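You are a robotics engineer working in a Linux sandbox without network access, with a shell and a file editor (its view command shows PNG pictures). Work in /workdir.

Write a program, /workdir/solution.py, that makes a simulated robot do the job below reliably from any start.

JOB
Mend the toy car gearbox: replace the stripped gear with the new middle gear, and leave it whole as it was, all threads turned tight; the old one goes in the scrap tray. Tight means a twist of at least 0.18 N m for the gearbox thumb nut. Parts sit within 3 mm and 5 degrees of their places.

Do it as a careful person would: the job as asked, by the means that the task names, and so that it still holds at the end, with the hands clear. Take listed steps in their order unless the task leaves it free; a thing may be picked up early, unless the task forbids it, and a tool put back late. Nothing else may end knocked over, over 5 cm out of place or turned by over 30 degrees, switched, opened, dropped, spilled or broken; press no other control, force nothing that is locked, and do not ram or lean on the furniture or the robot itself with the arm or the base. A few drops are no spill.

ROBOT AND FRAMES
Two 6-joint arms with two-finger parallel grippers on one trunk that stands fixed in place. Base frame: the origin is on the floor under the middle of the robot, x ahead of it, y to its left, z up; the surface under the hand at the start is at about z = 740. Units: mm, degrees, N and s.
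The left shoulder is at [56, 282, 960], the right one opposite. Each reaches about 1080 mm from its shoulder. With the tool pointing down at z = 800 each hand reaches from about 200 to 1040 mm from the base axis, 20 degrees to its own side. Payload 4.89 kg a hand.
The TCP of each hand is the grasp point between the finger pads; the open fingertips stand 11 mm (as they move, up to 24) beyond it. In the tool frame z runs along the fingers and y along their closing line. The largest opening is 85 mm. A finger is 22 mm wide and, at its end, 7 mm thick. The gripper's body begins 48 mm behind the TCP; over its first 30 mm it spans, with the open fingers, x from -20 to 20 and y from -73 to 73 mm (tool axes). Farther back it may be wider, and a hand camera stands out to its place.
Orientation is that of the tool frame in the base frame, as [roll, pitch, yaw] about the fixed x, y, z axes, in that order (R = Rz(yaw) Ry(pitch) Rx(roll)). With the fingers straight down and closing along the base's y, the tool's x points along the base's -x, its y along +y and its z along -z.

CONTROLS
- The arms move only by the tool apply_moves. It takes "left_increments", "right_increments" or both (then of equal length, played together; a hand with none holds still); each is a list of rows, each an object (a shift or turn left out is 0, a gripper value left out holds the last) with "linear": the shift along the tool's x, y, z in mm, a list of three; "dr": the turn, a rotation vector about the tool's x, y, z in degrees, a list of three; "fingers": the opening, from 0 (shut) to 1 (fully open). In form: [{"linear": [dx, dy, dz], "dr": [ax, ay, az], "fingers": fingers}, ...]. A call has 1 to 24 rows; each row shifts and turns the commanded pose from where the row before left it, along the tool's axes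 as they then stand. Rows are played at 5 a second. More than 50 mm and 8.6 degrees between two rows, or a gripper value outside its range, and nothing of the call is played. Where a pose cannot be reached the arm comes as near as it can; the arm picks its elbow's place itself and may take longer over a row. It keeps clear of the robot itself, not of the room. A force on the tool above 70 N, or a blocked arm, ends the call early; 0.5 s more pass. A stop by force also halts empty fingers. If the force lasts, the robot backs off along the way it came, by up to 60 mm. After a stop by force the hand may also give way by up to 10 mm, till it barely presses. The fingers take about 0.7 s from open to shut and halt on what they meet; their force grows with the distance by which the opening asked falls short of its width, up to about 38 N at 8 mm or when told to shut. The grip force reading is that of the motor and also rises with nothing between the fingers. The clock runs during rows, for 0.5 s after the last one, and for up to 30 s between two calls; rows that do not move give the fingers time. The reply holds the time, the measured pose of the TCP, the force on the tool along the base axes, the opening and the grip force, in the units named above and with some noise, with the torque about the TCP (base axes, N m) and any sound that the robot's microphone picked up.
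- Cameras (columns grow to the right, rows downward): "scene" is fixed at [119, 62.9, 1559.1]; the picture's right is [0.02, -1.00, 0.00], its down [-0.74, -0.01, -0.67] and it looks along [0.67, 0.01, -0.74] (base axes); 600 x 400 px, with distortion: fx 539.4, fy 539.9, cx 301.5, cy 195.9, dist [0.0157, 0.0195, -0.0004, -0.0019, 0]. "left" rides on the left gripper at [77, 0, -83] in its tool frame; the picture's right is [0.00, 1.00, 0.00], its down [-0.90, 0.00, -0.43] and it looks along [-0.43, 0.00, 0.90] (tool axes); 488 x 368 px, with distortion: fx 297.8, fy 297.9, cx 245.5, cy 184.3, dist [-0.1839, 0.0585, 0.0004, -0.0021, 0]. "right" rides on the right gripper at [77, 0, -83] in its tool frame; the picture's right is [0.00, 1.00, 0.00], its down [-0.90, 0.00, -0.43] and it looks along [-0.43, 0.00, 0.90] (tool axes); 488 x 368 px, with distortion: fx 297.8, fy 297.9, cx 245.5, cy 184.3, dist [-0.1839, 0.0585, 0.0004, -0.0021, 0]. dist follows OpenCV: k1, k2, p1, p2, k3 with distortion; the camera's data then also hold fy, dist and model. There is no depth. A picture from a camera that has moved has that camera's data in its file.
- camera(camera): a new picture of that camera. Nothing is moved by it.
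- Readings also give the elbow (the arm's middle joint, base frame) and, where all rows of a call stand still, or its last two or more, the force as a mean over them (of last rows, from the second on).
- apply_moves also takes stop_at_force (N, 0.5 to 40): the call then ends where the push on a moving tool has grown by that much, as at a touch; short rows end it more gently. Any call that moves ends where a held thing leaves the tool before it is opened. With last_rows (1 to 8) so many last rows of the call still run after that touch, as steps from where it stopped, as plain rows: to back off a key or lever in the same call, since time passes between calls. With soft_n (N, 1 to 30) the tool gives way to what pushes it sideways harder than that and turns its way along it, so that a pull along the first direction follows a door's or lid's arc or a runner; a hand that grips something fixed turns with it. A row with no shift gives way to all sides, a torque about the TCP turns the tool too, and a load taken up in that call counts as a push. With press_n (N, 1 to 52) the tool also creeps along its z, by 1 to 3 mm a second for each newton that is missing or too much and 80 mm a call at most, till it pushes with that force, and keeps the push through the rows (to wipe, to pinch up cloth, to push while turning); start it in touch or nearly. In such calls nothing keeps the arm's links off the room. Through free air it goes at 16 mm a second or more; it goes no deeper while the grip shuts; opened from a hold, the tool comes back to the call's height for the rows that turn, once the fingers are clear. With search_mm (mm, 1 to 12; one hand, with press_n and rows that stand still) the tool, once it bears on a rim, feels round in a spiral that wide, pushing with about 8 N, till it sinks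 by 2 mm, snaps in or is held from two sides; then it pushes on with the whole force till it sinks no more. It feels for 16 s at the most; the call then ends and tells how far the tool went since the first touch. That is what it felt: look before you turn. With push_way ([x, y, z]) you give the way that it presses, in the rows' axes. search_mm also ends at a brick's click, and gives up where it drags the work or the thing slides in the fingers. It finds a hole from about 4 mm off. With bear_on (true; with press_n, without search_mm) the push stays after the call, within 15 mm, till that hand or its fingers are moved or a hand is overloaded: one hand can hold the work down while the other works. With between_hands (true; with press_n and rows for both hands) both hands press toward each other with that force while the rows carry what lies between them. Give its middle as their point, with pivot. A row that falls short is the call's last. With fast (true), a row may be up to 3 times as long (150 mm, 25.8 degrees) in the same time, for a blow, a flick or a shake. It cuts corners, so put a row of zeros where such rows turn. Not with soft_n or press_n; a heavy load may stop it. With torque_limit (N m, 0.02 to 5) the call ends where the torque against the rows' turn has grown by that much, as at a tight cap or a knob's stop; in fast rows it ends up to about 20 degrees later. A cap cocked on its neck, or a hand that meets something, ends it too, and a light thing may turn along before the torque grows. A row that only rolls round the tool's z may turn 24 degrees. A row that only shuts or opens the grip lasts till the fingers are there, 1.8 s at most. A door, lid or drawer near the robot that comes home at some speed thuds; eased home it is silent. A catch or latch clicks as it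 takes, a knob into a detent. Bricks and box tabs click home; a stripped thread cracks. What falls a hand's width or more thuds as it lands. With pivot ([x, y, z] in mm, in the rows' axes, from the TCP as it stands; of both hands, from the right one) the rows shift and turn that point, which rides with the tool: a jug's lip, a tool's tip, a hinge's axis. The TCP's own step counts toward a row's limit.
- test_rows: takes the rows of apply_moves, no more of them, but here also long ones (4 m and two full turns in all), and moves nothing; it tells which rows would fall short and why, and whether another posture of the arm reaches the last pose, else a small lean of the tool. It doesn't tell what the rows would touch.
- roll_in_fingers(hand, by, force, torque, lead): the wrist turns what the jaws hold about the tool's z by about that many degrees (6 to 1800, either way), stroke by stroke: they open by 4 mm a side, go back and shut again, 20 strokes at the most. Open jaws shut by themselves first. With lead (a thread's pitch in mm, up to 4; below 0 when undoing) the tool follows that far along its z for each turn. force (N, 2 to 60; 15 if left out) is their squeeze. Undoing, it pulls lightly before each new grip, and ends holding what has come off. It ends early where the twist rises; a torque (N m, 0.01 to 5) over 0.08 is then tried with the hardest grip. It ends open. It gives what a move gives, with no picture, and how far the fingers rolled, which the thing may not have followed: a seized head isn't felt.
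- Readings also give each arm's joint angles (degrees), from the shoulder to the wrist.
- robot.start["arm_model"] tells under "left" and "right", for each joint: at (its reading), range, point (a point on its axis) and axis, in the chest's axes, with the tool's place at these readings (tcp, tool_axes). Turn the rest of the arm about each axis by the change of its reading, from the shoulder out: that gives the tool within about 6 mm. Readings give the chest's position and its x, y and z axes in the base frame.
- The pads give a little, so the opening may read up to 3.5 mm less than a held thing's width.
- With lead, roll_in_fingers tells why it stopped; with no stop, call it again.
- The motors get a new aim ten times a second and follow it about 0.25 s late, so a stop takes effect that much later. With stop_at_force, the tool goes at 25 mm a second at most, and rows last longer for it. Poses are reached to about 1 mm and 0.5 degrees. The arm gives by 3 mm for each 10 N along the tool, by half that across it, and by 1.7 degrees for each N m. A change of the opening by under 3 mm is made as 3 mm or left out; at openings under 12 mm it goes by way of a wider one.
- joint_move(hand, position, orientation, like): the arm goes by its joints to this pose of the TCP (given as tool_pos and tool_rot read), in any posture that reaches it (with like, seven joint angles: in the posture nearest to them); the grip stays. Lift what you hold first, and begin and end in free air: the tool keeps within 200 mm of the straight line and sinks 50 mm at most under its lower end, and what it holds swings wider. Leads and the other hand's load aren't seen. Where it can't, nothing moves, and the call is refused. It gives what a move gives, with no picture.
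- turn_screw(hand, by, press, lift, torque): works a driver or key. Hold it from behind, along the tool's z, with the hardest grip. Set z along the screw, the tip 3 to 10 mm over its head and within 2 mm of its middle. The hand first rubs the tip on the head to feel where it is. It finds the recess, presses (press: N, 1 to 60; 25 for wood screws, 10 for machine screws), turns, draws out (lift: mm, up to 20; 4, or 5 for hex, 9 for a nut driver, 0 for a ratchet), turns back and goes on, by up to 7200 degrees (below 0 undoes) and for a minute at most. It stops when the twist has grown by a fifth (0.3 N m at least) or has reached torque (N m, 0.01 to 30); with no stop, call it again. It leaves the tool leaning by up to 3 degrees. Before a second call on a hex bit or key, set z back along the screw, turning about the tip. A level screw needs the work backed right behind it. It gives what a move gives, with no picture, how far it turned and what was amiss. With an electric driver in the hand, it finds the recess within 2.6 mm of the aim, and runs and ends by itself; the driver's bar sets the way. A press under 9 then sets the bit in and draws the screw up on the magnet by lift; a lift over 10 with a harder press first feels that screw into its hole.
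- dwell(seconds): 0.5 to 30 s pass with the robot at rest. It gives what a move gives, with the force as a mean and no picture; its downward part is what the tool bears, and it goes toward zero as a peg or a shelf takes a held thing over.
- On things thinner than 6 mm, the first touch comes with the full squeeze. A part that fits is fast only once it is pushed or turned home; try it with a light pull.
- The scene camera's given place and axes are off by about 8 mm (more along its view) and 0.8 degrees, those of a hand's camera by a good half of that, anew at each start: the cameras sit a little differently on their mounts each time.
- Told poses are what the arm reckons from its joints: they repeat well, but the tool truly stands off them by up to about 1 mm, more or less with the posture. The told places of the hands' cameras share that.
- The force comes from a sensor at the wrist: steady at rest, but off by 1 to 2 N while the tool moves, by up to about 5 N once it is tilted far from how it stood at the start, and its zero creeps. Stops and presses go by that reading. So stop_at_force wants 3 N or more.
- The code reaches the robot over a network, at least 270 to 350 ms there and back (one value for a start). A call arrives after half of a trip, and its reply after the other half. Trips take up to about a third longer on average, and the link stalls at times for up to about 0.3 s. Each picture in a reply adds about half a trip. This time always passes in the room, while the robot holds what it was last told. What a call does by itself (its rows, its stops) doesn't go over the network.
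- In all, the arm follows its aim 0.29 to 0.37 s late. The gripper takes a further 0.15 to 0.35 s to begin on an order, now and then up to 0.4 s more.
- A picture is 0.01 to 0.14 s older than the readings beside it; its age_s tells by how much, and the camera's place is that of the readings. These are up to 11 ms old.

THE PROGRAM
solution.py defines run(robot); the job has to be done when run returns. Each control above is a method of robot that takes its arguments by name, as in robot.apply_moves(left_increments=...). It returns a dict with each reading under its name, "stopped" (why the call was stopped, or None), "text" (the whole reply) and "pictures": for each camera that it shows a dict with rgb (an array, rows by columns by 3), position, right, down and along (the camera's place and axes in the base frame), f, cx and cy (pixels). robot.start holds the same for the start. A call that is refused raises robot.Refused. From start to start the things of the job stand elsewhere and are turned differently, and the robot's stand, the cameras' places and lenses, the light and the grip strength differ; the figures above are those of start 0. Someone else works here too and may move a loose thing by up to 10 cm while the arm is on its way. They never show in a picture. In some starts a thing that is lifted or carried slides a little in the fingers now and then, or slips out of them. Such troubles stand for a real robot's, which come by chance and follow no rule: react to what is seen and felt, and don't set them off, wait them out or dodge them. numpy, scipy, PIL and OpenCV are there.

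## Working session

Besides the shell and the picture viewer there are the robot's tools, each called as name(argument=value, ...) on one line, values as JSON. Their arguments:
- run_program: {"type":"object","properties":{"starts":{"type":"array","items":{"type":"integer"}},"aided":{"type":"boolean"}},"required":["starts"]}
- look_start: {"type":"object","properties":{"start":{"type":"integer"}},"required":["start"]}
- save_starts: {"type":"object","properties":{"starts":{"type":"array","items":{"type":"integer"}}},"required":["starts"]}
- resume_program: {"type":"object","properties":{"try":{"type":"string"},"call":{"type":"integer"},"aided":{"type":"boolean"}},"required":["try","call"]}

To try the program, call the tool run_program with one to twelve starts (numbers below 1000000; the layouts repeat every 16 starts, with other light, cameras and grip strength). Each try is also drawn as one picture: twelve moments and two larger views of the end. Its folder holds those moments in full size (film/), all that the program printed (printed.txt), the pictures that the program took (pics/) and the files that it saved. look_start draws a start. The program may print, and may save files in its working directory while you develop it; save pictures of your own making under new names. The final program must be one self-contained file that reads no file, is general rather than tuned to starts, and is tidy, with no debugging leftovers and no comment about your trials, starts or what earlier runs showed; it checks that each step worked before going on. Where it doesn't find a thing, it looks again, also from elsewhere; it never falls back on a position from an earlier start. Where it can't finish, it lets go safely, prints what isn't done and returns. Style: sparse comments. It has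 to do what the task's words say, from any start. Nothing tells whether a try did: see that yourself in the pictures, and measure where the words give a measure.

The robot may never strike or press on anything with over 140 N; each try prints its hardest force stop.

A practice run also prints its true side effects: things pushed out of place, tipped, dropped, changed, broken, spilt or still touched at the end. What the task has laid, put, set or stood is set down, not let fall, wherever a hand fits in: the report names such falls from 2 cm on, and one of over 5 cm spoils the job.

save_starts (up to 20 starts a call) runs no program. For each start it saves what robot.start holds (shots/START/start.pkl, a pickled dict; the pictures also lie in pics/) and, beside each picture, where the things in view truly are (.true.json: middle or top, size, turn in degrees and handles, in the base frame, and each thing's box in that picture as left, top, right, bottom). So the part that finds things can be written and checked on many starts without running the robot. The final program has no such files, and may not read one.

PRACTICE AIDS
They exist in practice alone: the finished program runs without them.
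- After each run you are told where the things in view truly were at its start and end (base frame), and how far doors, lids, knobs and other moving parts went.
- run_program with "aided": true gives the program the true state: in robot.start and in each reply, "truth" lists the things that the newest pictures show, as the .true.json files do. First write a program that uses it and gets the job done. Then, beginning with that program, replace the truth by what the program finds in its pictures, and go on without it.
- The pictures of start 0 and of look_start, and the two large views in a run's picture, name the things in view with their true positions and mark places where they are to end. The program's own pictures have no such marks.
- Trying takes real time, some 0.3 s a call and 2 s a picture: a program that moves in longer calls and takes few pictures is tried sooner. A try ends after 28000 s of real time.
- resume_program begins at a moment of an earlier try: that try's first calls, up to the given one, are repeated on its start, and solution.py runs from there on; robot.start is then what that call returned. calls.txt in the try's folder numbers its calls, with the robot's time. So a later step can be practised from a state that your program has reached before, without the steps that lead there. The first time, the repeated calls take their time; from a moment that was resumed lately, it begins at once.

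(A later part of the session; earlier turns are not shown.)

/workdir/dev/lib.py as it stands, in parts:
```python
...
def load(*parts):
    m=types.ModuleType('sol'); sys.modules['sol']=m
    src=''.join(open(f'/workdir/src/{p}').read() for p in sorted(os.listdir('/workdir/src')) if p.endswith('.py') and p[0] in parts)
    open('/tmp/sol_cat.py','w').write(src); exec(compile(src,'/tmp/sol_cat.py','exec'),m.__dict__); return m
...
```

run_program(starts=[0,1,2,4], aided=true)

```text
start 0: the program ran to its end; ended at 937 s after 427 calls; force stops 0; side effects: drive nut1 is still touched; picture: runs/017_start0/film.png
truly, at the start (base frame, mm): gearbox base middle [814.0, 2.0, 766.0], turned -131.0 degrees; middle gear middle [865.0, 165.0, 750.0], turned -5.0 degrees; drive gear middle [781.0, -36.0, 782.0], turned -131.0 degrees; gearbox cover middle [814.0, 2.0, 793.0], turned -131.0 degrees; gearbox thumb nut middle [784.0, 28.0, 793.0], turned -131.0 degrees; gearbox thumb nut middle [844.0, -25.0, 793.0], turned -131.0 degrees; scrap tray inside top [622.0, 128.0, 744.0], turned -15.0 degrees; scrap tray middle [622.0, 128.0, 751.0], turned -15.0 degrees; gearbox leaflet middle [899.0, -187.0, 873.0], turned -130.0 degrees
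truly, at the end (base frame, mm): gearbox base middle [416.0, 555.0, 1099.0], turned 145.0 degrees; drive gear middle [382.0, 582.0, 1128.0], turned 159.0 degrees; gearbox cover middle [425.0, 555.0, 1123.0], turned 145.0 degrees; gearbox thumb nut middle [692.0, 20.0, 748.0], turned -7.0 degrees; gearbox thumb nut middle [404.0, 522.0, 1132.0], turned -38.0 degrees; stripped gear middle [622.0, 128.0, 754.0], turned -123.0 degrees; scrap tray inside top [622.0, 128.0, 744.0], turned -15.0 degrees
Not done: the thumb nut does not get tight

start 1: the program ran to its end; ended at 892 s after 439 calls; force stops 0; side effects: drive cover is still touched; drive nut1 is still touched; picture: runs/017_start1/film.png
truly, at the start (base frame, mm): gearbox base middle [631.0, -186.0, 766.0], turned -113.0 degrees; middle gear middle [707.0, 95.0, 750.0], turned 117.0 degrees; drive gear middle [612.0, -233.0, 782.0], turned -113.0 degrees; gearbox cover middle [631.0, -186.0, 793.0], turned -113.0 degrees; gearbox thumb nut middle [594.0, -171.0, 793.0], turned -113.0 degrees; gearbox thumb nut middle [668.0, -202.0, 793.0], turned -113.0 degrees; scrap tray inside top [389.0, -134.0, 744.0], turned -135.0 degrees; scrap tray middle [389.0, -134.0, 751.0], turned -135.0 degrees; gearbox leaflet middle [861.0, -337.0, 873.0], turned -123.0 degrees; circuit breaker middle [880.0, 75.0, 777.0], turned -135.0 degrees; circuit breaker middle [911.0, 115.0, 777.0], turned -135.0 degrees
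truly, at the end (base frame, mm): gearbox base middle [408.0, -491.0, 1090.0], turned 132.0 degrees; middle gear middle [401.0, -482.0, 1097.0], turned -83.0 degrees; drive gear middle [386.0, -455.0, 1124.0], turned 145.0 degrees; gearbox cover middle [422.0, -491.0, 1112.0], turned 132.0 degrees; gearbox thumb nut middle [508.0, -212.0, 748.0], turned 4.0 degrees; gearbox thumb nut middle [399.0, -519.0, 1129.0], turned -41.0 degrees; stripped gear middle [389.0, -134.0, 754.0], turned -93.0 degrees; scrap tray inside top [389.0, -134.0, 744.0], turned -135.0 degrees
Not done: the thumb nut does not get tight

start 2: the program ran to its end; ended at 920 s after 384 calls; force stops 0; side effects: none; picture: runs/017_start2/film.png
truly, at the start (base frame, mm): gearbox base middle [671.0, 39.0, 766.0], turned -177.0 degrees; middle gear middle [748.0, -174.0, 750.0], turned 84.0 degrees; drive gear middle [621.0, 36.0, 782.0], turned -177.0 degrees; gearbox cover middle [671.0, 39.0, 793.0], turned -177.0 degrees; gearbox thumb nut middle [668.0, 79.0, 793.0], turned -177.0 degrees; gearbox thumb nut middle [673.0, -1.0, 793.0], turned -177.0 degrees; scrap tray inside top [424.0, -99.0, 744.0], turned -135.0 degrees; gearbox leaflet middle [876.0, -321.0, 873.0], turned -145.0 degrees; circuit breaker middle [916.0, 110.0, 777.0], turned -135.0 degrees; circuit breaker middle [946.0, 150.0, 777.0], turned -135.0 degrees; scrap tray middle [424.0, -99.0, 751.0], turned -135.0 degrees
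truly, at the end (base frame, mm): gearbox base middle [719.0, -17.0, 766.0], turned 67.0 degrees; drive gear middle [739.0, 30.0, 782.0], turned 141.0 degrees; gearbox cover middle [719.0, -17.0, 793.0], turned 67.0 degrees; gearbox thumb nut middle [540.0, 116.0, 748.0], turned -54.0 degrees; gearbox thumb nut middle [682.0, 0.0, 793.0], turned 171.0 degrees; stripped gear middle [424.0, -99.0, 754.0], turned 162.0 degrees; scrap tray inside top [424.0, -99.0, 744.0], turned -135.0 degrees
the cover slipped out of the fingers; trying again
Not done: lost sight of the gearbox

start 4: the program ran to its end; ended at 897 s after 428 calls; force stops 0; side effects: drive nut1 is still touched; picture: runs/017_start4/film.png
truly, at the start (base frame, mm): gearbox base middle [623.0, -90.0, 766.0], turned 170.0 degrees; middle gear middle [783.0, 35.0, 750.0], turned 103.0 degrees; drive gear middle [573.0, -81.0, 782.0], turned 170.0 degrees; gearbox cover middle [623.0, -90.0, 793.0], turned 170.0 degrees; gearbox thumb nut middle [629.0, -50.0, 793.0], turned 170.0 degrees; gearbox thumb nut middle [615.0, -129.0, 793.0], turned 170.0 degrees; scrap tray inside top [389.0, -64.0, 744.0], turned -135.0 degrees; gearbox leaflet middle [819.0, -237.0, 873.0], turned -134.0 degrees; scrap tray middle [389.0, -64.0, 751.0], turned -135.0 degrees
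truly, at the end (base frame, mm): gearbox base middle [427.0, -543.0, 1099.0], turned 54.0 degrees; middle gear middle [435.0, -533.0, 1100.0], turned -23.0 degrees; drive gear middle [458.0, -502.0, 1113.0], turned 54.0 degrees; gearbox cover middle [428.0, -544.0, 1125.0], turned 54.0 degrees; gearbox thumb nut middle [493.0, -20.0, 748.0], turned -67.0 degrees; gearbox thumb nut middle [397.0, -519.0, 1129.0], turned 144.0 degrees; stripped gear middle [390.0, -63.0, 754.0], turned 177.0 degrees; scrap tray inside top [389.0, -64.0, 744.0], turned -135.0 degrees
Not done: the thumb nut does not get tight
```

```bash
cd /workdir && grep -n ">>\|!!" runs/017_start0/log.txt | awk '{printf "%s | ", $0}'; echo; awk '/>> run_down/{f=1} f' runs/017_start0/log.txt | cut -c1-220 | head -150
```

```text
1:>> survey  | 22:>> calibrate left | 34:>> unscrew thumb nut | 35:>> take_hold left thumb nut | 74:>> lift left thumb nut | 76:>> set_aside left | 78:>> touch_down left | 80:>> let_go left | 83:>> unscrew thumb nut | 84:>> take_hold left thumb nut | 120:>> lift left thumb nut | 122:>> set_aside left | 124:>> touch_down left | 126:>> let_go left | 129:>> take_hold left cover | 142:>> lift left cover | 144:>> set_aside left | 146:>> touch_down left | 148:>> let_go left | 151:>> take_hold left drive gear | 161:>> lift left drive gear | 163:>> set_aside left | 165:>> touch_down left | 167:>> let_go left | 170:>> scrap  | 171:>> take_hold left stripped gear | 181:>> lift left stripped gear | 191:>> touch_down left | 193:>> let_go left | 196:>> put_in new gear | 197:>> take_hold left new gear | 212:>> lift left new gear | 223:>> touch_down left | 225:>> let_go left | 228:>> inspect left gearbox | 234:>> put_in drive gear | 235:>> take_hold left drive gear | 245:>> lift left drive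 gear | 253:>> touch_down left | 255:>> let_go left | 258:>> inspect left gearbox | 264:>> put_in cover | 265:>> take_hold left cover | 275:>> lift left cover | 280:>> touch_down left | 283:>> let_go left | 286:>> inspect left gearbox | 292:>> put_in thumb nut | 293:>> take_hold left thumb nut | 306:>> lift left thumb nut | 317:>> touch_down left | 319:>> run_down left thumb nut | 346:>> tighten left thumb nut | 539:!! tighten Trouble('the thumb nut does not get tight') | 
>> run_down left thumb nut
208 L 552.1 8 P 845.5 -22.6 821.4 R -179.7 0.1 -62.7 F 0.24 -0.49 0.18 T 0.08 0.01 0.0 gap 34.0 0.0  
209 L 554.4 4 P 845.9 -22.9 821.5 R -179.8 0.1 -62.7 F -1.49 -0.77 2.11 T 0.12 0.11 0.03 gap 25.2 38.1  
210 L 558.0 13 P 845.8 -21.8 820.8 R -179.8 0.0 -8.9 F -0.3 1.0 3.7 T 0.07 0.04 0.04 gap 25.2 38.0  
211 L 563.1 18 P 846.1 -23.0 821.2 R 179.9 0.1 -62.7 F 0.11 -0.16 0.23 T 0.06 -0.01 0.01 gap 34.0 0.1  
212 L 565.3 4 P 846.1 -23.0 820.4 R 179.9 0.1 -62.8 F -0.14 -0.1 2.32 T 0.06 -0.03 0.01 gap 26.0 38.3  
213 L 569.3 13 P 846.4 -23.1 819.6 R 180.0 0.0 -8.8 F 1.0 -0.1 0.7 T -0.01 0.04 0.04 gap 26.0 37.5  
214 L 574.3 18 P 845.7 -22.8 819.4 R -180.0 -0.2 -62.8 F 0.28 -0.39 0.12 T 0.07 0.02 0.0 gap 34.8 0.1  
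215 L 576.6 4 P 845.9 -22.7 820.1 R -179.8 0.1 -62.8 F 0.04 0.03 3.4 T 0.08 0.08 0.01 gap 25.2 37.9  
216 L 581.0 13 P 845.4 -22.9 819.2 R -179.9 0.0 -9.1 F 0.7 -0.3 3.4 T 0.03 0.05 0.03 gap 25.2 38.3  
217 L 586.0 18 P 846.1 -23.2 819.1 R 179.9 0.1 -63.0 F 0.13 -0.07 0.31 T 0.02 0.02 0.01 gap 34.0 0.0  
218 L 588.3 4 P 846.1 -23.3 819.2 R 179.9 0.1 -63.0 F -0.13 -0.12 3.68 T 0.02 0.08 0.0 gap 26.0 37.7  
219 L 593.1 13 P 845.7 -23.3 818.3 R 179.9 0.1 -9.1 F 1.2 0.0 2.9 T 0.07 0.02 0.04 gap 26.0 37.7  
220 L 598.0 18 P 845.3 -23.2 817.6 R 180.0 0.0 -62.8 F 0.36 -0.21 0.2 T 0.04 0.07 0.01 gap 34.8 0.0  
221 L 600.2 4 P 845.3 -23.2 817.6 R 180.0 0.0 -62.8 F 0.31 -0.39 2.17 T 0.12 0.04 0.0 gap 24.8 37.5  
222 L 604.5 13 P 845.5 -23.2 816.6 R -179.9 0.1 -8.8 F 0.7 -0.4 0.4 T 0.04 0.05 0.05 gap 24.8 38.2  
223 L 609.7 18 P 845.7 -23.2 817.0 R -179.6 0.0 -63.0 F 0.22 -0.15 0.1 T 0.03 0.05 0.0 gap 34.0 0.0  
224 L 611.9 4 P 845.7 -23.2 817.1 R -179.7 0.0 -63.0 F -0.08 0.07 3.61 T 0.03 0.09 0.0 gap 26.0 37.3  
225 L 616.9 13 P 845.4 -23.0 816.2 R 180.0 0.0 -9.2 F 1.5 -0.2 3.6 T 0.0 0.1 0.04 gap 26.0 38.0  
226 L 622.0 18 P 846.1 -23.0 816.0 R -179.9 -0.1 -62.8 F 0.29 -0.02 -0.04 T -0.01 0.02 0.01 gap 34.8 0.0  
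227 L 624.3 4 P 846.1 -23.1 816.0 R -179.9 -0.1 -62.8 F 0.47 -0.26 2.04 T 0.01 0.07 0.02 gap 25.2 37.9  
228 L 626.2 4 P 845.6 -23.0 815.8 R -179.9 -0.1 -146.6 F 0.4 -0.1 2.8 T 0.06 0.09 0.04 gap 25.2 37.9  
229 L 632.0 24 P 846.1 -22.6 815.4 R -179.9 0.1 95.0 F 1.0 -0.3 2.7 T 0.04 0.06 0.04 gap 25.2 37.8  
230 L 637.2 21 P 846.2 -23.0 815.1 R 179.9 0.0 -8.4 F 0.3 -0.5 0.3 T 0.06 0.05 0.04 gap 25.2 37.8  
231 L 642.3 18 P 845.6 -23.0 815.4 R 179.9 0.1 -63.0 F 0.47 -0.25 -0.02 T 0.07 0.05 0.01 gap 34.0 0.0  
232 L 644.5 4 P 845.6 -23.0 815.5 R 179.9 0.1 -63.0 F 0.28 -0.3 2.05 T 0.09 0.04 0.01 gap 26.0 37.6  
233 L 646.4 24 P 845.7 -23.0 815.5 R 179.9 0.1 -77.8 F 1.1 -0.2 1.3 T 0.03 0.05 -0.07 gap 26.0 37.7 stopped in row 4 (left hand): the torque grew by the amount asked; the commanded pose is now the measured one 
>> tighten left thumb nut
234 L 648.9 5 P 845.7 -23.0 815.5 R 179.9 0.1 -77.6 F 0.35 -0.33 0.42 T 0.07 0.06 0.03 gap 34.8 0.0  
235 L 650.3 2 P 845.7 -23.0 815.5 R 179.9 0.1 -77.6 F 0.29 -0.34 0.41 T 0.05 0.07 0.03 gap 34.8 0.1  
236 L 651.8 2 P 845.6 -23.0 815.5 R 179.9 0.1 -77.6 F 0.3 -0.37 0.39 T 0.04 0.03 0.03 gap 34.8 0.1  
237 L 653.2 2 P 845.7 -23.0 815.5 R 179.9 0.1 -77.6 F 0.33 -0.36 0.41 T 0.06 0.01 0.03 gap 34.8 0.1  
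238 L 654.7 2 P 845.7 -23.0 815.5 R 179.9 0.1 -77.6 F 0.33 -0.36 0.41 T 0.06 0.03 0.03 gap 34.8 0.0  
239 L 656.0 2 P 845.7 -23.0 815.5 R 179.9 0.1 -77.6 F 0.28 -0.38 0.41 T 0.07 0.02 0.03 gap 34.8 0.1  
240 L 658.3 4 P 845.7 -22.9 816.7 R 179.9 0.1 -77.6 F -0.34 0.08 6.62 T 0.14 0.13 0.02 gap 26.0 37.9  
241 L 659.7 2 P 845.7 -22.9 816.7 R 179.9 0.0 -86.1 F -0.7 0.0 7.1 T 0.08 0.13 0.21 gap 26.0 37.8  
242 L 661.1 2 P 845.7 -22.9 816.7 R 179.9 0.0 -86.3 F -0.65 0.08 6.98 T 0.02 0.13 0.11 gap 26.0 37.7  
243 L 662.6 2 P 845.7 -23.1 816.4 R -180.0 -0.1 -95.1 F -1.3 -0.7 6.9 T 0.12 0.05 0.19 gap 25.6 37.7  
244 L 664.0 2 P 845.7 -23.1 816.4 R 180.0 -0.1 -95.2 F -0.94 -0.35 6.96 T 0.07 0.1 0.11 gap 25.6 37.5  
245 L 665.6 2 P 845.7 -23.1 816.4 R 180.0 -0.1 -95.3 F -0.8 -0.44 6.93 T 0.11 0.06 0.09 gap 25.6 37.5  
246 L 667.0 2 P 845.8 -23.1 816.4 R 180.0 -0.1 -95.3 F -0.71 -0.49 6.94 T 0.14 0.13 0.07 gap 25.6 37.6  
247 L 668.4 2 P 845.5 -23.6 815.9 R -179.9 -0.2 -104.1 F -1.1 -0.1 5.5 T 0.07 0.11 0.26 gap 24.8 37.7  
248 L 669.9 2 P 845.5 -23.6 815.9 R -179.9 -0.2 -104.3 F -1.13 -0.01 5.5 T 0.05 0.08 0.13 gap 24.8 38.0  
249 L 671.3 2 P 845.5 -23.6 815.9 R -179.9 -0.2 -104.4 F -0.95 -0.03 5.5 T 0.07 0.12 0.1 gap 24.8 38.3  
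250 L 672.8 2 P 845.5 -23.6 815.9 R -179.9 -0.2 -104.4 F -0.89 -0.08 5.51 T 0.07 0.07 0.09 gap 24.8 37.6  
251 L 674.5 2 P 846.0 -23.5 815.8 R 179.9 0.1 -113.2 F 2.2 -1.3 5.2 T 0.18 0.15 0.18 gap 24.8 37.6  
252 L 675.9 2 P 845.9 -23.5 815.8 R 179.9 0.1 -113.3 F 2.01 -0.91 5.1 T 0.13 0.11 0.13 gap 24.8 37.6  
253 L 677.3 2 P 845.8 -23.5 815.8 R 179.9 0.1 -113.4 F 1.8 -0.83 5.08 T 0.13 0.14 0.11 gap 24.8 37.7  
254 L 678.8 2 P 845.8 -23.5 815.8 R 179.9 0.1 -113.4 F 1.6 -0.75 5.13 T 0.06 0.11 0.1 gap 24.8 37.5  
255 L 680.2 2 P 846.0 -23.6 815.8 R -180.0 0.1 -121.9 F 0.1 -0.3 5.7 T 0.06 0.14 0.35 gap 24.8 37.4  
256 L 681.7 2 P 846.0 -23.6 815.8 R -180.0 0.1 -122.2 F -0.25 -0.37 5.75 T 0.09 0.11 0.19 gap 24.8 38.2  
257 L 683.2 2 P 846.0 -23.6 815.8 R -180.0 0.1 -122.3 F -0.27 -0.36 5.75 T 0.1 0.09 0.14 gap 24.8 37.9  
258 L 684.7 2 P 846.0 -23.6 815.8 R 180.0 0.1 -122.4 F -0.31 -0.29 5.72 T 0.07 0.06 0.12 gap 24.8 37.9  
259 L 686.0 2 P 845.9 -22.7 815.7 R -180.0 0.1 -130.5 F -0.5 -0.6 6.1 T 0.06 0.07 0.32 gap 24.8 37.8  
260 L 687.5 2 P 845.9 -22.7 815.7 R 180.0 0.1 -130.8 F -0.44 -0.51 5.98 T 0.07 0.09 0.18 gap 24.8 37.4  
261 L 688.9 2 P 845.9 -22.7 815.7 R 180.0 0.2 -130.9 F -0.42 -0.46 5.97 T 0.05 0.09 0.14 gap 24.8 38.0  
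262 L 690.4 2 P 846.0 -22.7 815.7 R 180.0 0.2 -130.9 F -0.44 -0.42 6.02 T 0.06 0.11 0.12 gap 24.8 37.2  
263 L 691.9 2 P 845.9 -22.8 815.6 R -180.0 0.0 -140.0 F 0.4 -0.3 6.5 T 0.04 0.11 0.22 gap 24.8 37.5  
264 L 693.3 2 P 845.9 -22.8 815.6 R 180.0 0.0 -140.2 F 0.32 -0.25 6.0 T 0.03 0.11 0.14 gap 24.8 37.4  
265 L 694.8 2 P 845.9 -22.8 815.6 R 180.0 0.0 -140.2 F 0.21 -0.2 6.02 T 0.08 0.14 0.13 gap 24.8 37.7  
266 L 696.2 2 P 845.9 -22.8 815.6 R 180.0 0.0 -140.2 F 0.08 -0.13 6.03 T 0.04 0.1 0.12 gap 24.8 38.0  
267 L 697.6 2 P 845.8 -22.3 815.6 R 180.0 0.1 -148.6 F -0.6 0.0 5.6 T 0.11 0.1 0.4 gap 24.8 37.5  
268 L 699.0 2 P 845.8 -22.3 815.6 R -180.0 0.1 -148.9 F -0.95 0.52 5.96 T 0.06 0.07 0.24 gap 24.8 38.0  
269 L 700.5 2 P 845.8 -22.3 815.6 R 180.0 0.1 -149.1 F -0.92 0.56 5.98 T 0.07 0.02 0.17 gap 24.8 37.8  
270 L 701.9 2 P 845.8 -22.4 815.6 R 180.0 0.1 -149.1 F -0.93 0.62 6.03 T 0.1 0.04 0.13 gap 24.8 37.6  
271 L 703.1 1 P 846.0 -22.4 815.6 R -180.0 0.2 -147.1 F 0.6 -0.4 3.0 T 0.06 -0.01 -0.23 gap 24.8 38.0  
272 L 705.5 5 P 845.5 -23.5 814.3 R 180.0 0.2 -146.5 F 0.25 -0.01 0.58 T 0.02 0.05 0.02 gap 34.0 0.1  
273 L 707.0 2 P 845.4 -23.5 814.3 R 180.0 0.2 -146.5 F 0.28 0.06 0.56 T -0.03 0.02 0.02 gap 34.0 0.2  
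274 L 708.7 2 P 845.4 -23.5 814.3 R 180.0 0.2 -146.5 F 0.27 0.06 0.59 T 0.03 0.04 0.02 gap 34.0 0.1  
275 L 710.1 2 P 845.5 -23.5 814.3 R 180.0 0.2 -146.5 F 0.27 0.04 0.58 T -0.02 0.05 0.02 gap 34.0 0.0  
276 L 711.6 2 P 845.5 -23.5 814.3 R 180.0 0.2 -146.5 F 0.28 0.07 0.56 T 0.02 0.02 0.02 gap 34.0 0.1  
277 L 713.0 2 P 845.5 -23.5 814.3 R 180.0 0.2 -146.5 F 0.28 0.09 0.57 T 0.02 0.0 0.02 gap 34.0 0.0  
278 L 715.2 4 P 845.5 -23.5 814.3 R 180.0 0.2 -146.5 F -0.21 0.39 7.24 T 0.07 0.15 0.02 gap 24.8 37.5  
279 L 716.8 2 P 845.7 -23.1 814.3 R 179.9 0.0 -154.8 F 1.9 -0.1 7.2 T 0.08 0.14 0.31 gap 24.8 38.1  
280 L 718.2 2 P 845.6 -23.1 814.3 R 179.9 0.0 -155.0 F -0.44 0.19 7.37 T 0.02 0.05 0.22 gap 24.8 37.5  
281 L 719.4 1 P 845.7 -22.7 814.3 R 180.0 0.1 -158.3 F -0.9 0.6 7.7 T 0.07 0.06 0.43 gap 24.8 37.9  
282 L 720.8 2 P 845.7 -22.7 814.3 R -180.0 0.1 -158.7 F -0.87 0.71 7.46 T 0.06 0.07 0.25 gap 24.8 37.8  
283 L 722.3 2 P 845.7 -22.8 814.3 R -180.0 0.1 -158.8 F -0.92 0.76 7.47 T -0.02 0.02 0.18 gap 24.8 38.5  
284 L 723.7 2 P 845.7 -22.8 814.3 R -180.0 0.1 -158.9 F -0.92 0.78 7.44 T 0.03 -0.01 0.15 gap 24.8 38.1  
285 L 725.1 2 P 846.0 -22.5 814.3 R -180.0 0.2 -163.4 F -0.2 0.4 6.5 T 0.12 0.07 0.4 gap 24.8 37.2  
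286 L 726.6 2 P 846.0 -22.6 814.3 R 180.0 0.2 -163.7 F -0.69 0.88 7.08 T 0.14 -0.05 0.26 gap 24.8 38.6  
287 L 728.0 2 P 846.0 -22.5 814.3 R -180.0 0.1 -163.9 F 0.9 0.46 6.77 T 0.07 -0.06 0.16 gap 24.8 38.3  
288 L 729.5 2 P 846.0 -22.6 814.3 R -180.0 0.1 -164.0 F 1.07 0.45 6.87 T 0.05 -0.07 0.13 gap 24.8 38.4  
289 L 730.9 2 P 846.0 -22.3 814.2 R 180.0 0.1 -169.4 F 0.7 0.7 7.1 T 0.06 -0.1 0.37 gap 24.8 37.7  
290 L 732.4 2 P 845.9 -22.3 814.2 R -180.0 0.0 -169.7 F 0.92 0.82 6.94 T 0.03 -0.11 0.21 gap 24.8 38.1  
291 L 733.9 2 P 845.9 -22.3 814.2 R 180.0 0.0 -169.8 F 0.94 0.79 6.92 T 0.04 -0.08 0.16 gap 24.8 37.7  
292 L 735.3 2 P 845.9 -22.3 814.2 R 180.0 0.0 -169.9 F 0.98 0.81 6.97 T 0.02 -0.07 0.14 gap 24.8 38.1  
293 L 736.7 2 P 846.0 -22.8 814.2 R 180.0 0.1 -176.3 F -0.2 1.0 7.1 T 0.01 0.09 0.39 gap 24.8 37.6  
294 L 738.1 2 P 846.0 -22.8 814.2 R -180.0 0.1 -176.6 F -0.57 1.19 7.47 T 0.08 0.13 0.2 gap 24.8 37.5  
295 L 739.5 2 P 846.0 -22.8 814.2 R -180.0 0.1 -176.7 F -0.55 1.26 7.47 T 0.06 0.08 0.15 gap 24.8 37.7  
296 L 741.0 2 P 846.0 -22.8 814.2 R -180.0 0.1 -176.8 F -0.58 1.27 7.46 T 0.08 0.13 0.12 gap 24.8 38.1  
297 L 742.4 2 P 846.1 -22.5 814.2 R -180.0 0.0 175.9 F 0.1 0.8 7.3 T 0.12 -0.06 0.39 gap 24.8 37.6  
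298 L 743.9 2 P 845.9 -22.5 814.2 R -180.0 0.1 175.7 F 2.08 -0.17 7.38 T 0.07 0.05 0.17 gap 24.8 37.9  
299 L 745.3 2 P 845.8 -22.5 814.2 R 180.0 0.1 175.6 F 1.55 0.04 7.38 T 0.05 0.07 0.15 gap 24.8 37.8  
300 L 746.8 2 P 845.8 -22.5 814.2 R 180.0 0.1 175.6 F 1.17 0.19 7.37 T 0.04 0.04 0.13 gap 24.8 37.5  
301 L 748.2 2 P 845.6 -22.9 814.2 R 180.0 0.1 168.1 F -0.8 0.9 7.6 T 0.01 0.11 0.41 gap 24.8 37.3  
302 L 749.7 2 P 845.6 -22.9 814.2 R 180.0 0.1 167.7 F -1.06 0.82 7.4 T 0.01 0.07 0.22 gap 24.8 37.8  
303 L 751.1 2 P 845.6 -22.9 814.2 R 180.0 0.1 167.6 F -1.13 0.88 7.38 T 0.0 0.04 0.18 gap 24.8 38.0  
304 L 752.5 2 P 845.6 -22.9 814.2 R 180.0 0.1 167.6 F -1.16 0.97 7.36 T 0.02 0.08 0.14 gap 24.8 38.0  
305 L 753.9 2 P 845.8 -22.8 814.1 R 180.0 0.2 161.4 F 0.7 0.4 7.7 T -0.03 0.11 0.35 gap 25.2 37.3  
306 L 755.4 2 P 845.7 -22.8 814.1 R -180.0 0.2 161.2 F 0.55 0.53 7.26 T 0.01 0.13 0.21 gap 25.2 37.8  
307 L 756.8 2 P 845.7 -22.8 814.1 R -180.0 0.2 161.1 F 0.27 0.75 7.31 T 0.02 0.09 0.17 gap 25.2 38.3  
308 L 758.2 2 P 845.7 -22.8 814.1 R 180.0 0.2 161.0 F 0.09 0.82 7.27 T 0.06 0.04 0.16 gap 24.8 38.2  
309 L 759.7 2 P 845.8 -22.5 814.1 R -180.0 0.2 155.5 F 0.3 0.8 6.8 T -0.01 0.04 0.34 gap 25.2 37.8  
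310 L 761.2 2 P 845.8 -22.5 814.1 R 180.0 0.2 155.2 F 0.17 0.77 7.36 T 0.0 0.03 0.2 gap 25.2 37.9  
311 L 762.6 2 P 845.7 -22.5 814.1 R 180.0 0.2 155.1 F -0.05 0.89 7.39 T 0.0 0.01 0.15 gap 25.2 37.8  
312 L 764.0 2 P 845.7 -22.6 814.1 R 180.0 0.2 155.0 F -0.15 0.94 7.36 T -0.01 0.01 0.14 gap 25.2 37.2  
313 L 765.5 2 P 845.7 -22.3 814.1 R -180.0 0.2 148.2 F -0.9 1.5 7.4 T 0.05 0.06 0.37 gap 25.2 37.5  
314 L 766.9 2 P 845.8 -22.3 814.1 R 180.0 0.2 147.9 F -1.32 1.28 7.64 T 0.0 0.02 0.22 gap 25.2 37.7  
315 L 768.3 2 P 845.8 -22.3 814.1 R 180.0 0.2 147.8 F -1.34 1.4 7.64 T 0.08 0.06 0.14 gap 25.2 38.0  
316 L 769.7 2 P 845.8 -22.3 814.1 R 180.0 0.2 147.8 F -1.34 1.39 7.59 T 0.02 -0.01 0.15 gap 25.2 38.4  
317 L 771.1 2 P 845.8 -23.0 814.1 R 180.0 0.2 141.6 F 0.1 1.2 6.8 T 0.04 0.04 0.33 gap 25.2 37.9  
318 L 772.5 2 P 845.8 -23.0 814.1 R -180.0 0.2 141.3 F -0.4 1.22 7.42 T 0.05 0.07 0.21 gap 25.2 37.7  
319 L 774.0 2 P 845.8 -23.0 814.1 R -180.0 0.2 141.2 F -0.44 1.28 7.42 T -0.04 0.04 0.17 gap 25.2 37.7  
320 L 775.4 2 P 845.8 -23.0 814.1 R -180.0 0.2 141.2 F -0.5 1.34 7.43 T -0.01 0.06 0.16 gap 25.2 37.4  
321 L 776.6 1 P 845.9 -23.2 814.1 R -179.8 -0.1 143.2 F 0.6 0.4 4.1 T 0.0 0.07 -0.21 gap 24.8 38.1  
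322 L 779.0 5 P 845.9 -23.3 813.1 R -179.9 -0.1 143.9 F 0.02 0.11 0.77 T -0.01 -0.03 0.03 gap 34.0 0.0  
323 L 780.4 2 P 845.9 -23.3 813.1 R -179.8 -0.1 143.9 F 0.01 0.08 0.77 T -0.01 0.01 0.03 gap 34.0 0.0  
324 L 781.9 2 P 845.9 -23.3 813.1 R -179.8 -0.1 143.9 F 0.05 0.13 0.81 T -0.03 0.03 0.03 gap 34.0 0.0  
325 L 783.2 2 P 845.9 -23.3 813.1 R -179.8 -0.1 143.9 F 0.04 0.16 0.81 T -0.03 -0.01 0.03 gap 34.0 0.1  
326 L 784.7 2 P 845.9 -23.3 813.1 R -179.9 -0.1 143.9 F 0.02 0.15 0.79 T -0.02 -0.01 0.03 gap 34.0 0.0  
327 L 786.1 2 P 845.9 -23.3 813.1 R -179.8 -0.1 143.9 F 0.03 0.17 0.76 T -0.04 -0.03 0.03 gap 34.0 0.1  
328 L 788.3 4 P 845.9 -23.3 813.1 R -179.9 -0.1 143.9 F -1.03 0.59 7.28 T -0.02 -0.01 0.03 gap 24.8 37.8  
329 L 789.8 2 P 845.7 -23.0 813.0 R -179.9 0.1 135.7 F -1.0 1.7 6.7 T -0.08 0.07 0.44 gap 24.8 37.8  
330 L 791.3 2 P 845.8 -23.0 813.0 R -179.9 0.1 135.3 F -1.87 1.69 7.34 T -0.07 0.07 0.24 gap 24.8 37.7  
331 L 792.5 1 P 846.4 -22.4 813.2 R 180.0 0.2 132.5 F -1.1 1.1 7.1 T 0.01 -0.06 0.45 gap 24.8 37.9  
332 L 794.0 2 P 846.4 -22.4 813.2 R -180.0 0.2 132.1 F -0.75 1.4 7.18 T -0.03 -0.07 0.29 gap 24.8 38.0  
333 L 795.4 2 P 846.4 -22.4 813.2 R -180.0 0.3 132.0 F -0.76 1.47 7.19 T -0.05 -0.08 0.21 gap 24.8 37.2  
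334 L 796.9 2 P 846.4 -22.4 813.2 R -180.0 0.3 131.9 F -0.7 1.48 7.15 T 0.02 0.08 0.17 gap 24.8 38.2  
335 L 798.1 1 P 845.8 -22.6 813.0 R 179.9 0.1 128.3 F -0.4 0.9 7.0 T -0.01 0.04 0.43 gap 24.8 37.6  
336 L 799.6 2 P 845.8 -22.6 813.0 R 179.9 0.1 128.0 F -0.62 1.03 7.26 T -0.03 0.03 0.23 gap 24.8 37.7  
337 L 801.0 2 P 845.8 -22.6 813.0 R 179.9 0.1 127.9 F -0.64 1.15 7.25 T -0.02 -0.02 0.18 gap 24.8 37.7  
338 L 802.5 2 P 845.8 -22.6 813.0 R 179.9 0.1 127.8 F -0.66 1.17 7.25 T -0.01 -0.04 0.16 gap 24.8 37.5  
339 L 803.9 2 P 846.5 -22.7 812.9 R -180.0 0.2 122.5 F 0.1 1.1 7.4 T 0.03 -0.11 0.44 gap 24.8 37.8  
340 L 805.4 2 P 846.5 -22.6 812.9 R 180.0 0.1 122.2 F 0.11 1.0 7.24 T -0.03 -0.11 0.24 gap 24.8 37.4  
341 L 806.8 2 P 846.5 -22.6 812.9 R -180.0 0.1 122.0 F 0.17 1.05 7.25 T 0.03 0.0 0.19 gap 24.8 37.8  
342 L 808.2 2 P 846.5 -22.6 812.9 R -180.0 0.1 122.0 F 0.26 1.01 7.21 T 0.0 -0.03 0.16 gap 24.8 37.9  
343 L 809.7 2 P 846.1 -22.3 812.9 R 179.9 0.2 116.5 F -2.0 1.9 8.4 T -0.01 0.01 0.35 gap 24.8 38.3  
344 L 811.2 2 P 846.2 -22.3 812.9 R 179.9 0.3 116.2 F -1.14 1.42 7.26 T 0.03 0.14 0.22 gap 24.8 38.1  
345 L 812.6 2 P 846.2 -22.3 812.9 R 179.9 0.3 116.1 F -0.99 1.43 7.26 T -0.03 0.04 0.18 gap 24.8 37.7  
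346 L 814.0 2 P 846.2 -22.4 812.9 R 179.9 0.3 116.1 F -0.93 1.45 7.28 T -0.07 0.11 0.16 gap 24.8 37.1  
347 L 815.5 2 P 845.8 -22.8 812.9 R 179.9 0.2 110.1 F -0.6 1.5 7.1 T -0.02 0.08 0.39 gap 24.8 38.4  
348 L 817.0 2 P 845.8 -22.8 812.9 R 179.9 0.2 109.8 F -1.2 0.94 7.47 T 0.03 0.14 0.21 gap 24.8 36.9  
349 L 818.4 2 P 845.9 -22.8 812.9 R 179.9 0.2 109.7 F -1.17 1.04 7.4 T 0.0 0.11 0.17 gap 24.8 37.5  
350 L 819.8 2 P 845.9 -22.8 812.9 R 179.9 0.2 109.7 F -1.16 1.13 7.37 T 0.04 0.13 0.15 gap 24.8 37.9  
351 L 821.2 2 P 846.6 -22.6 812.9 R 179.9 0.1 103.1 F -0.3 0.5 7.5 T 0.09 -0.11 0.4 gap 24.8 37.7  
352 L 822.6 2 P 846.6 -22.6 812.9 R 179.9 0.1 102.8 F -0.02 0.79 7.39 T 0.05 -0.03 0.24 gap 24.8 37.3  
353 L 824.1 2 P 846.6 -22.6 812.9 R 180.0 0.1 102.6 F 0.09 0.83 7.42 T 0.1 -0.07 0.17 gap 24.8 38.7  
354 L 825.5 2 P 846.6 -22.6 812.9 R 180.0 0.1 102.6 F 0.15 0.72 7.43 T 0.09 -0.11 0.17 gap 24.8 38.1  
355 L 827.1 2 P 846.3 -22.8 812.9 R 179.9 0.2 97.1 F 1.5 0.5 7.0 T 0.1 0.08 0.27 gap 24.8 38.0  
```

View /workdir/runs/017_start2/film.png

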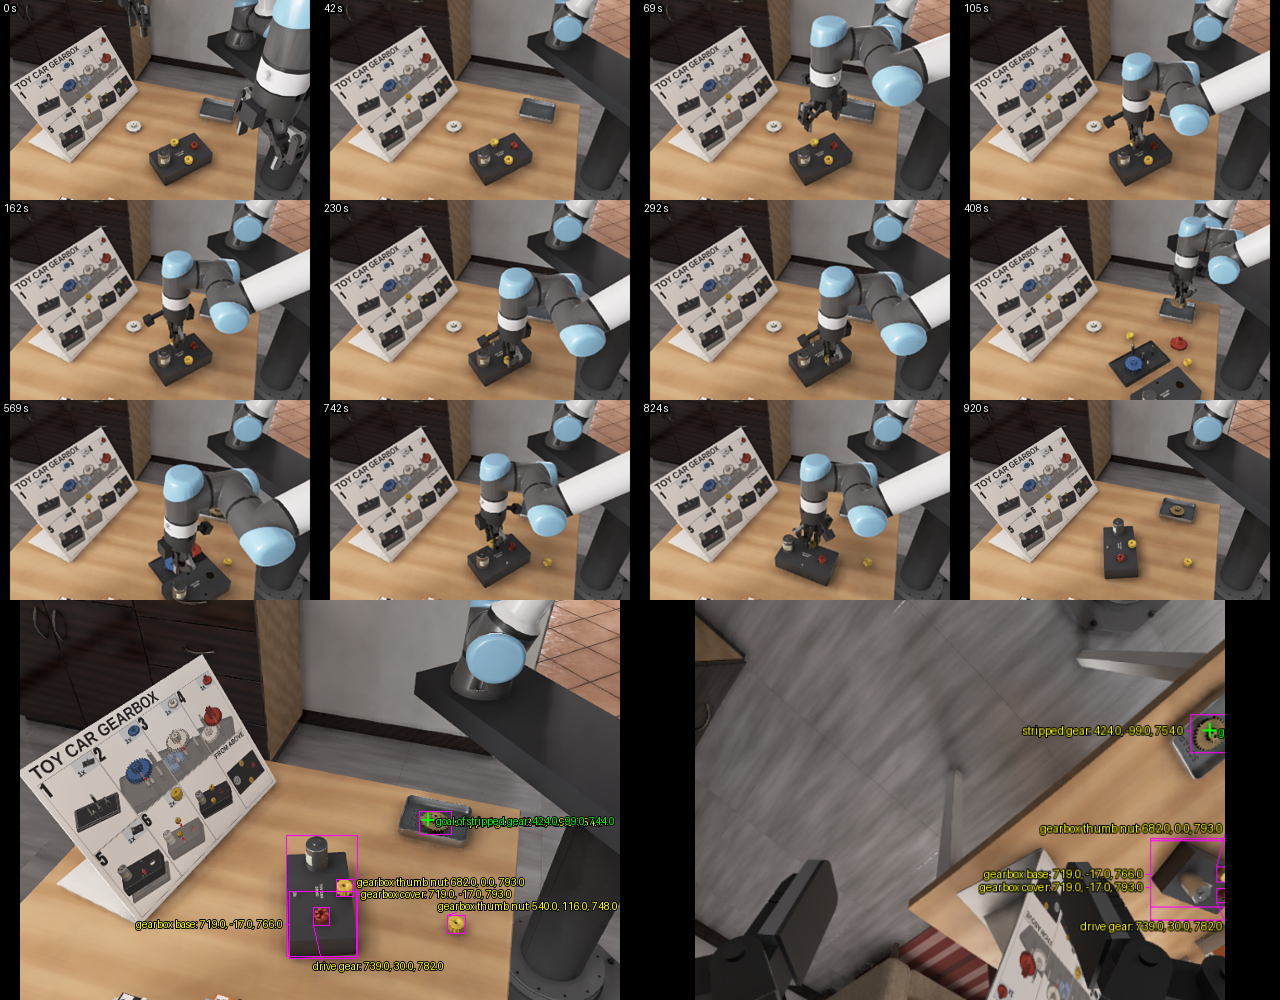

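```bash
cd /workdir && python3 - <<'E'
import pickle
S=pickle.load(open('runs/017_start2/shots.pkl','rb'))
print(S[-1]['truth'][:3])
E
grep -h "\['" runs/017_*/log.txt | grep -v camera | cut -c1-300 | head; 
awk '/>> run_down/{f=1} f' runs/017_start2/log.txt | cut -c1-200 | sed -n '20,75p'; grep -n "run_down\|tighten" runs/017_start2/log.txt; sed -n 1,5p runs/017_start2/calls.txt
```

```text
[{'name': 'gearbox base', 'centre': [719.0, -17.0, 766.0], 'size': [178.0, 104.0, 53.0], 'yaw': 67.0, 'tilt': 0, 'foot_top_z': [740.0, 793.0]}, {'name': 'first gear', 'centre': [709.0, -40.0, 758.0], 'size': [60.0, 60.0, 20.0], 'yaw': 70.0, 'tilt': 0, 'foot_top_z': [748.0, 768.0]}, {'name': 'middle gear', 'centre': [724.0, -5.0, 768.0], 'size': [60.0, 60.0, 20.0], 'yaw': 1.0, 'tilt': 0, 'foot_top_z': [758.0, 778.0]}]
270 L 720.3 20 P 681.3 0.7 816.0 R -179.9 -0.1 -11.8 F 0.3 0.0 3.1 T 0.02 0.06 0.04 gap 25.0 32.7  
271 L 725.8 20 P 681.4 0.3 815.6 R 179.8 0.1 -35.7 F 0.34 0.02 -0.01 T -0.03 0.01 0.01 gap 33.9 0.1  
272 L 728.1 4 P 681.5 0.3 815.7 R 179.8 0.1 -35.7 F 0.09 0.22 2.39 T 0.02 -0.01 -0.01 gap 25.7 33.0  
273 L 737.6 24 P 681.2 0.2 815.3 R 179.8 0.0 -154.2 F 0.2 0.2 3.2 T 0.01 0.02 0.03 gap 25.7 32.5  
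274 L 739.9 24 P 681.1 0.3 815.3 R 179.8 0.0 -179.4 F 0.7 0.1 0.6 T 0.0 0.03 -0.12 gap 25.7 32.8 stopped in row 6 (left hand): the torque grew by the amount asked; the commanded pose is now the measur
>> tighten left thumb nut
275 L 742.4 5 P 681.1 0.3 815.3 R 179.8 0.0 -179.2 F 0.18 -0.01 -0.03 T 0.01 0.08 0.0 gap 34.3 0.0  
276 L 743.9 2 P 681.1 0.3 815.3 R 179.8 0.0 -179.2 F 0.14 -0.01 -0.05 T 0.04 0.03 0.01 gap 34.3 0.1  
277 L 745.3 2 P 681.1 0.2 815.3 R 179.8 0.0 -179.2 F 0.18 -0.03 -0.03 T 0.04 0.04 0.0 gap 34.3 0.1  
278 L 746.8 2 P 681.1 0.2 815.3 R 179.8 0.0 -179.2 F 0.17 -0.03 -0.05 T -0.01 0.02 0.0 gap 34.3 0.1  
279 L 748.2 2 P 681.1 0.3 815.3 R 179.8 0.0 -179.2 F 0.18 -0.04 -0.05 T -0.01 0.03 0.0 gap 34.3 0.0  
280 L 749.7 2 P 681.1 0.3 815.3 R 179.8 0.0 -179.2 F 0.17 -0.06 -0.09 T 0.04 0.05 0.0 gap 34.3 0.1  
281 L 751.9 4 P 681.1 0.2 815.3 R 179.8 0.0 -179.2 F -1.16 0.78 5.78 T 0.05 0.07 0.0 gap 25.7 33.2  
282 L 753.4 2 P 681.5 0.2 815.2 R 179.9 0.2 172.6 F -0.8 0.7 5.9 T -0.03 0.0 0.16 gap 25.7 33.0  
283 L 754.8 2 P 681.5 0.2 815.2 R 179.9 0.2 172.4 F -0.82 0.73 5.74 T -0.03 0.0 0.1 gap 25.7 33.4  
284 L 756.3 2 P 681.7 0.1 815.1 R 179.8 0.0 163.5 F 0.7 -0.6 5.7 T -0.06 -0.07 0.26 gap 25.0 32.4  
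285 L 757.7 2 P 681.6 0.2 815.1 R 179.8 0.0 163.3 F 0.79 -0.42 5.73 T -0.07 -0.04 0.17 gap 25.0 32.9  
286 L 759.2 2 P 681.6 0.2 815.1 R 179.8 0.0 163.2 F 0.71 -0.38 5.73 T -0.1 -0.01 0.11 gap 25.0 32.6  
287 L 760.7 2 P 681.6 0.2 815.1 R 179.8 0.0 163.2 F 0.6 -0.3 5.78 T -0.03 -0.04 0.09 gap 25.0 32.6  
288 L 762.2 2 P 681.4 0.3 815.1 R 179.9 0.2 155.1 F -0.2 0.1 6.2 T -0.01 -0.04 0.32 gap 25.0 32.9  
289 L 763.6 2 P 681.4 0.3 815.1 R 179.9 0.2 154.9 F -0.05 0.19 6.1 T -0.01 -0.04 0.15 gap 25.0 32.9  
290 L 765.1 2 P 681.3 0.3 815.1 R 179.9 0.2 154.8 F -0.07 0.26 6.1 T -0.02 0.01 0.12 gap 25.0 32.5  
291 L 766.5 2 P 681.3 0.3 815.1 R 179.9 0.2 154.7 F -0.1 0.29 6.06 T -0.02 -0.01 0.09 gap 25.0 32.6  
292 L 768.0 2 P 681.5 0.3 815.0 R 179.9 0.0 146.3 F 0.1 -0.3 5.8 T 0.03 0.06 0.33 gap 25.0 32.7  
293 L 769.4 2 P 681.4 0.3 815.0 R 179.9 0.1 145.9 F -0.02 0.1 6.13 T 0.01 0.06 0.17 gap 25.0 32.8  
294 L 770.9 2 P 681.4 0.3 815.0 R 179.9 0.1 145.8 F -0.05 0.15 6.12 T 0.01 0.03 0.12 gap 25.0 32.6  
295 L 772.3 2 P 681.4 0.3 815.0 R 179.9 0.1 145.8 F -0.07 0.17 6.11 T -0.02 0.04 0.11 gap 25.0 32.8  
296 L 774.0 2 P 681.7 0.3 815.0 R 179.9 0.1 138.0 F 0.5 0.1 5.3 T -0.08 -0.07 0.31 gap 25.0 32.1  
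297 L 775.4 2 P 681.7 0.4 815.0 R 179.9 0.1 137.7 F 0.51 -0.02 5.67 T -0.05 -0.09 0.19 gap 25.0 33.0  
298 L 776.9 2 P 681.7 0.4 815.0 R 179.9 0.0 137.6 F 0.57 0.01 5.67 T -0.07 -0.09 0.12 gap 25.0 32.6  
299 L 778.4 2 P 681.6 0.4 815.0 R 179.9 0.0 137.6 F 0.56 -0.02 5.73 T -0.05 -0.06 0.1 gap 25.0 32.4  
300 L 779.8 2 P 681.5 0.4 815.0 R 179.9 0.1 130.4 F -0.6 0.1 5.6 T 0.0 0.01 0.29 gap 25.0 32.3  
301 L 781.4 2 P 681.5 0.4 815.0 R 179.9 0.1 130.1 F -0.54 0.03 5.78 T 0.05 0.02 0.14 gap 25.0 32.8  
302 L 782.9 2 P 681.5 0.4 815.0 R 179.9 0.1 130.1 F -0.58 0.1 5.75 T 0.0 0.0 0.09 gap 25.0 32.7  
303 L 784.3 2 P 681.5 0.4 815.0 R 179.9 0.1 130.0 F -0.57 0.15 5.73 T 0.01 -0.01 0.08 gap 25.0 33.0  
304 L 785.8 2 P 681.4 -0.2 815.0 R 179.9 0.0 121.4 F -0.5 0.3 6.0 T 0.04 0.03 0.32 gap 25.0 32.8  
305 L 787.2 2 P 681.3 -0.2 815.0 R 179.9 0.0 121.1 F -0.58 0.54 6.24 T 0.05 0.0 0.18 gap 25.0 32.6  
306 L 788.7 2 P 681.3 -0.2 815.0 R 179.8 0.0 121.0 F -0.59 0.58 6.23 T 0.0 0.01 0.12 gap 25.0 32.5  
307 L 790.2 2 P 681.3 -0.2 815.0 R 179.8 0.0 121.0 F -0.6 0.66 6.26 T 0.0 0.04 0.1 gap 25.0 33.3  
308 L 791.9 2 P 681.7 -0.2 815.0 R 179.8 0.0 113.3 F 0.7 -0.1 6.2 T 0.01 0.04 0.3 gap 25.0 32.9  
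309 L 793.3 2 P 681.7 -0.1 815.0 R 179.8 0.0 113.0 F 0.64 -0.34 5.84 T 0.01 0.07 0.16 gap 25.0 32.9  
310 L 794.9 2 P 681.6 -0.1 815.0 R 179.8 0.0 112.9 F 0.47 -0.2 5.81 T 0.0 0.07 0.1 gap 25.0 32.8  
311 L 796.3 2 P 681.6 -0.1 815.0 R 179.8 0.0 112.9 F 0.35 -0.06 5.82 T 0.05 0.09 0.1 gap 25.0 32.8  
312 L 797.8 2 P 682.1 0.0 814.9 R 179.9 -0.1 104.4 F 0.2 0.5 5.8 T -0.02 -0.17 0.33 gap 25.0 32.4  
313 L 799.3 2 P 682.1 0.0 814.9 R 179.8 -0.1 104.1 F 0.91 0.07 5.72 T 0.01 0.05 0.2 gap 25.0 32.5  
314 L 800.7 2 P 682.0 0.1 814.9 R 179.8 0.0 103.9 F 1.24 -0.67 5.72 T 0.0 0.04 0.13 gap 25.0 32.7  
315 L 802.2 2 P 682.0 0.1 814.9 R 179.8 0.0 103.9 F 1.07 -0.51 5.72 T 0.0 0.07 0.1 gap 25.0 32.8  
316 L 803.4 1 P 681.3 0.3 814.9 R 179.8 0.0 106.0 F 0.3 -0.9 2.8 T 0.02 -0.03 -0.21 gap 25.0 33.3  
317 L 805.9 5 P 681.1 0.5 814.1 R 179.8 0.0 106.6 F 0.29 -0.35 1.1 T 0.03 0.01 0.0 gap 33.9 0.0  
318 L 807.4 2 P 681.1 0.5 814.1 R 179.8 0.0 106.6 F 0.03 -0.19 0.3 T 0.06 -0.02 0.01 gap 33.9 0.2  
319 L 808.8 2 P 681.1 0.5 814.1 R 179.8 0.0 106.6 F 0.01 -0.21 0.33 T 0.02 0.01 0.0 gap 33.9 0.1  
320 L 810.3 2 P 681.1 0.5 814.1 R 179.8 0.0 106.6 F 0.04 -0.2 0.33 T 0.0 -0.04 0.0 gap 33.9 0.1  
321 L 811.7 2 P 681.1 0.5 814.1 R 179.8 0.0 106.6 F 0.05 -0.2 0.29 T 0.0 -0.01 0.0 gap 33.9 0.0  
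322 L 813.2 2 P 681.1 0.5 814.1 R 179.8 0.0 106.6 F 0.03 -0.24 0.31 T 0.0 0.0 0.01 gap 33.9 0.2  
323 L 815.5 4 P 681.2 0.4 814.1 R 179.8 0.0 106.6 F -1.82 0.95 8.05 T 0.12 0.09 0.0 gap 25.0 33.2  
324 L 817.0 2 P 681.8 0.3 814.3 R 179.8 0.0 98.4 F 0.0 -0.5 7.5 T 0.07 0.07 0.38 gap 25.0 32.8  
386:>> run_down left thumb nut
410:>> tighten left thumb nut
1 3.8 s apply_moves
2 5.4 s apply_moves
3 9.1 s apply_moves
4 9.5 s camera
5 13.4 s apply_moves
```

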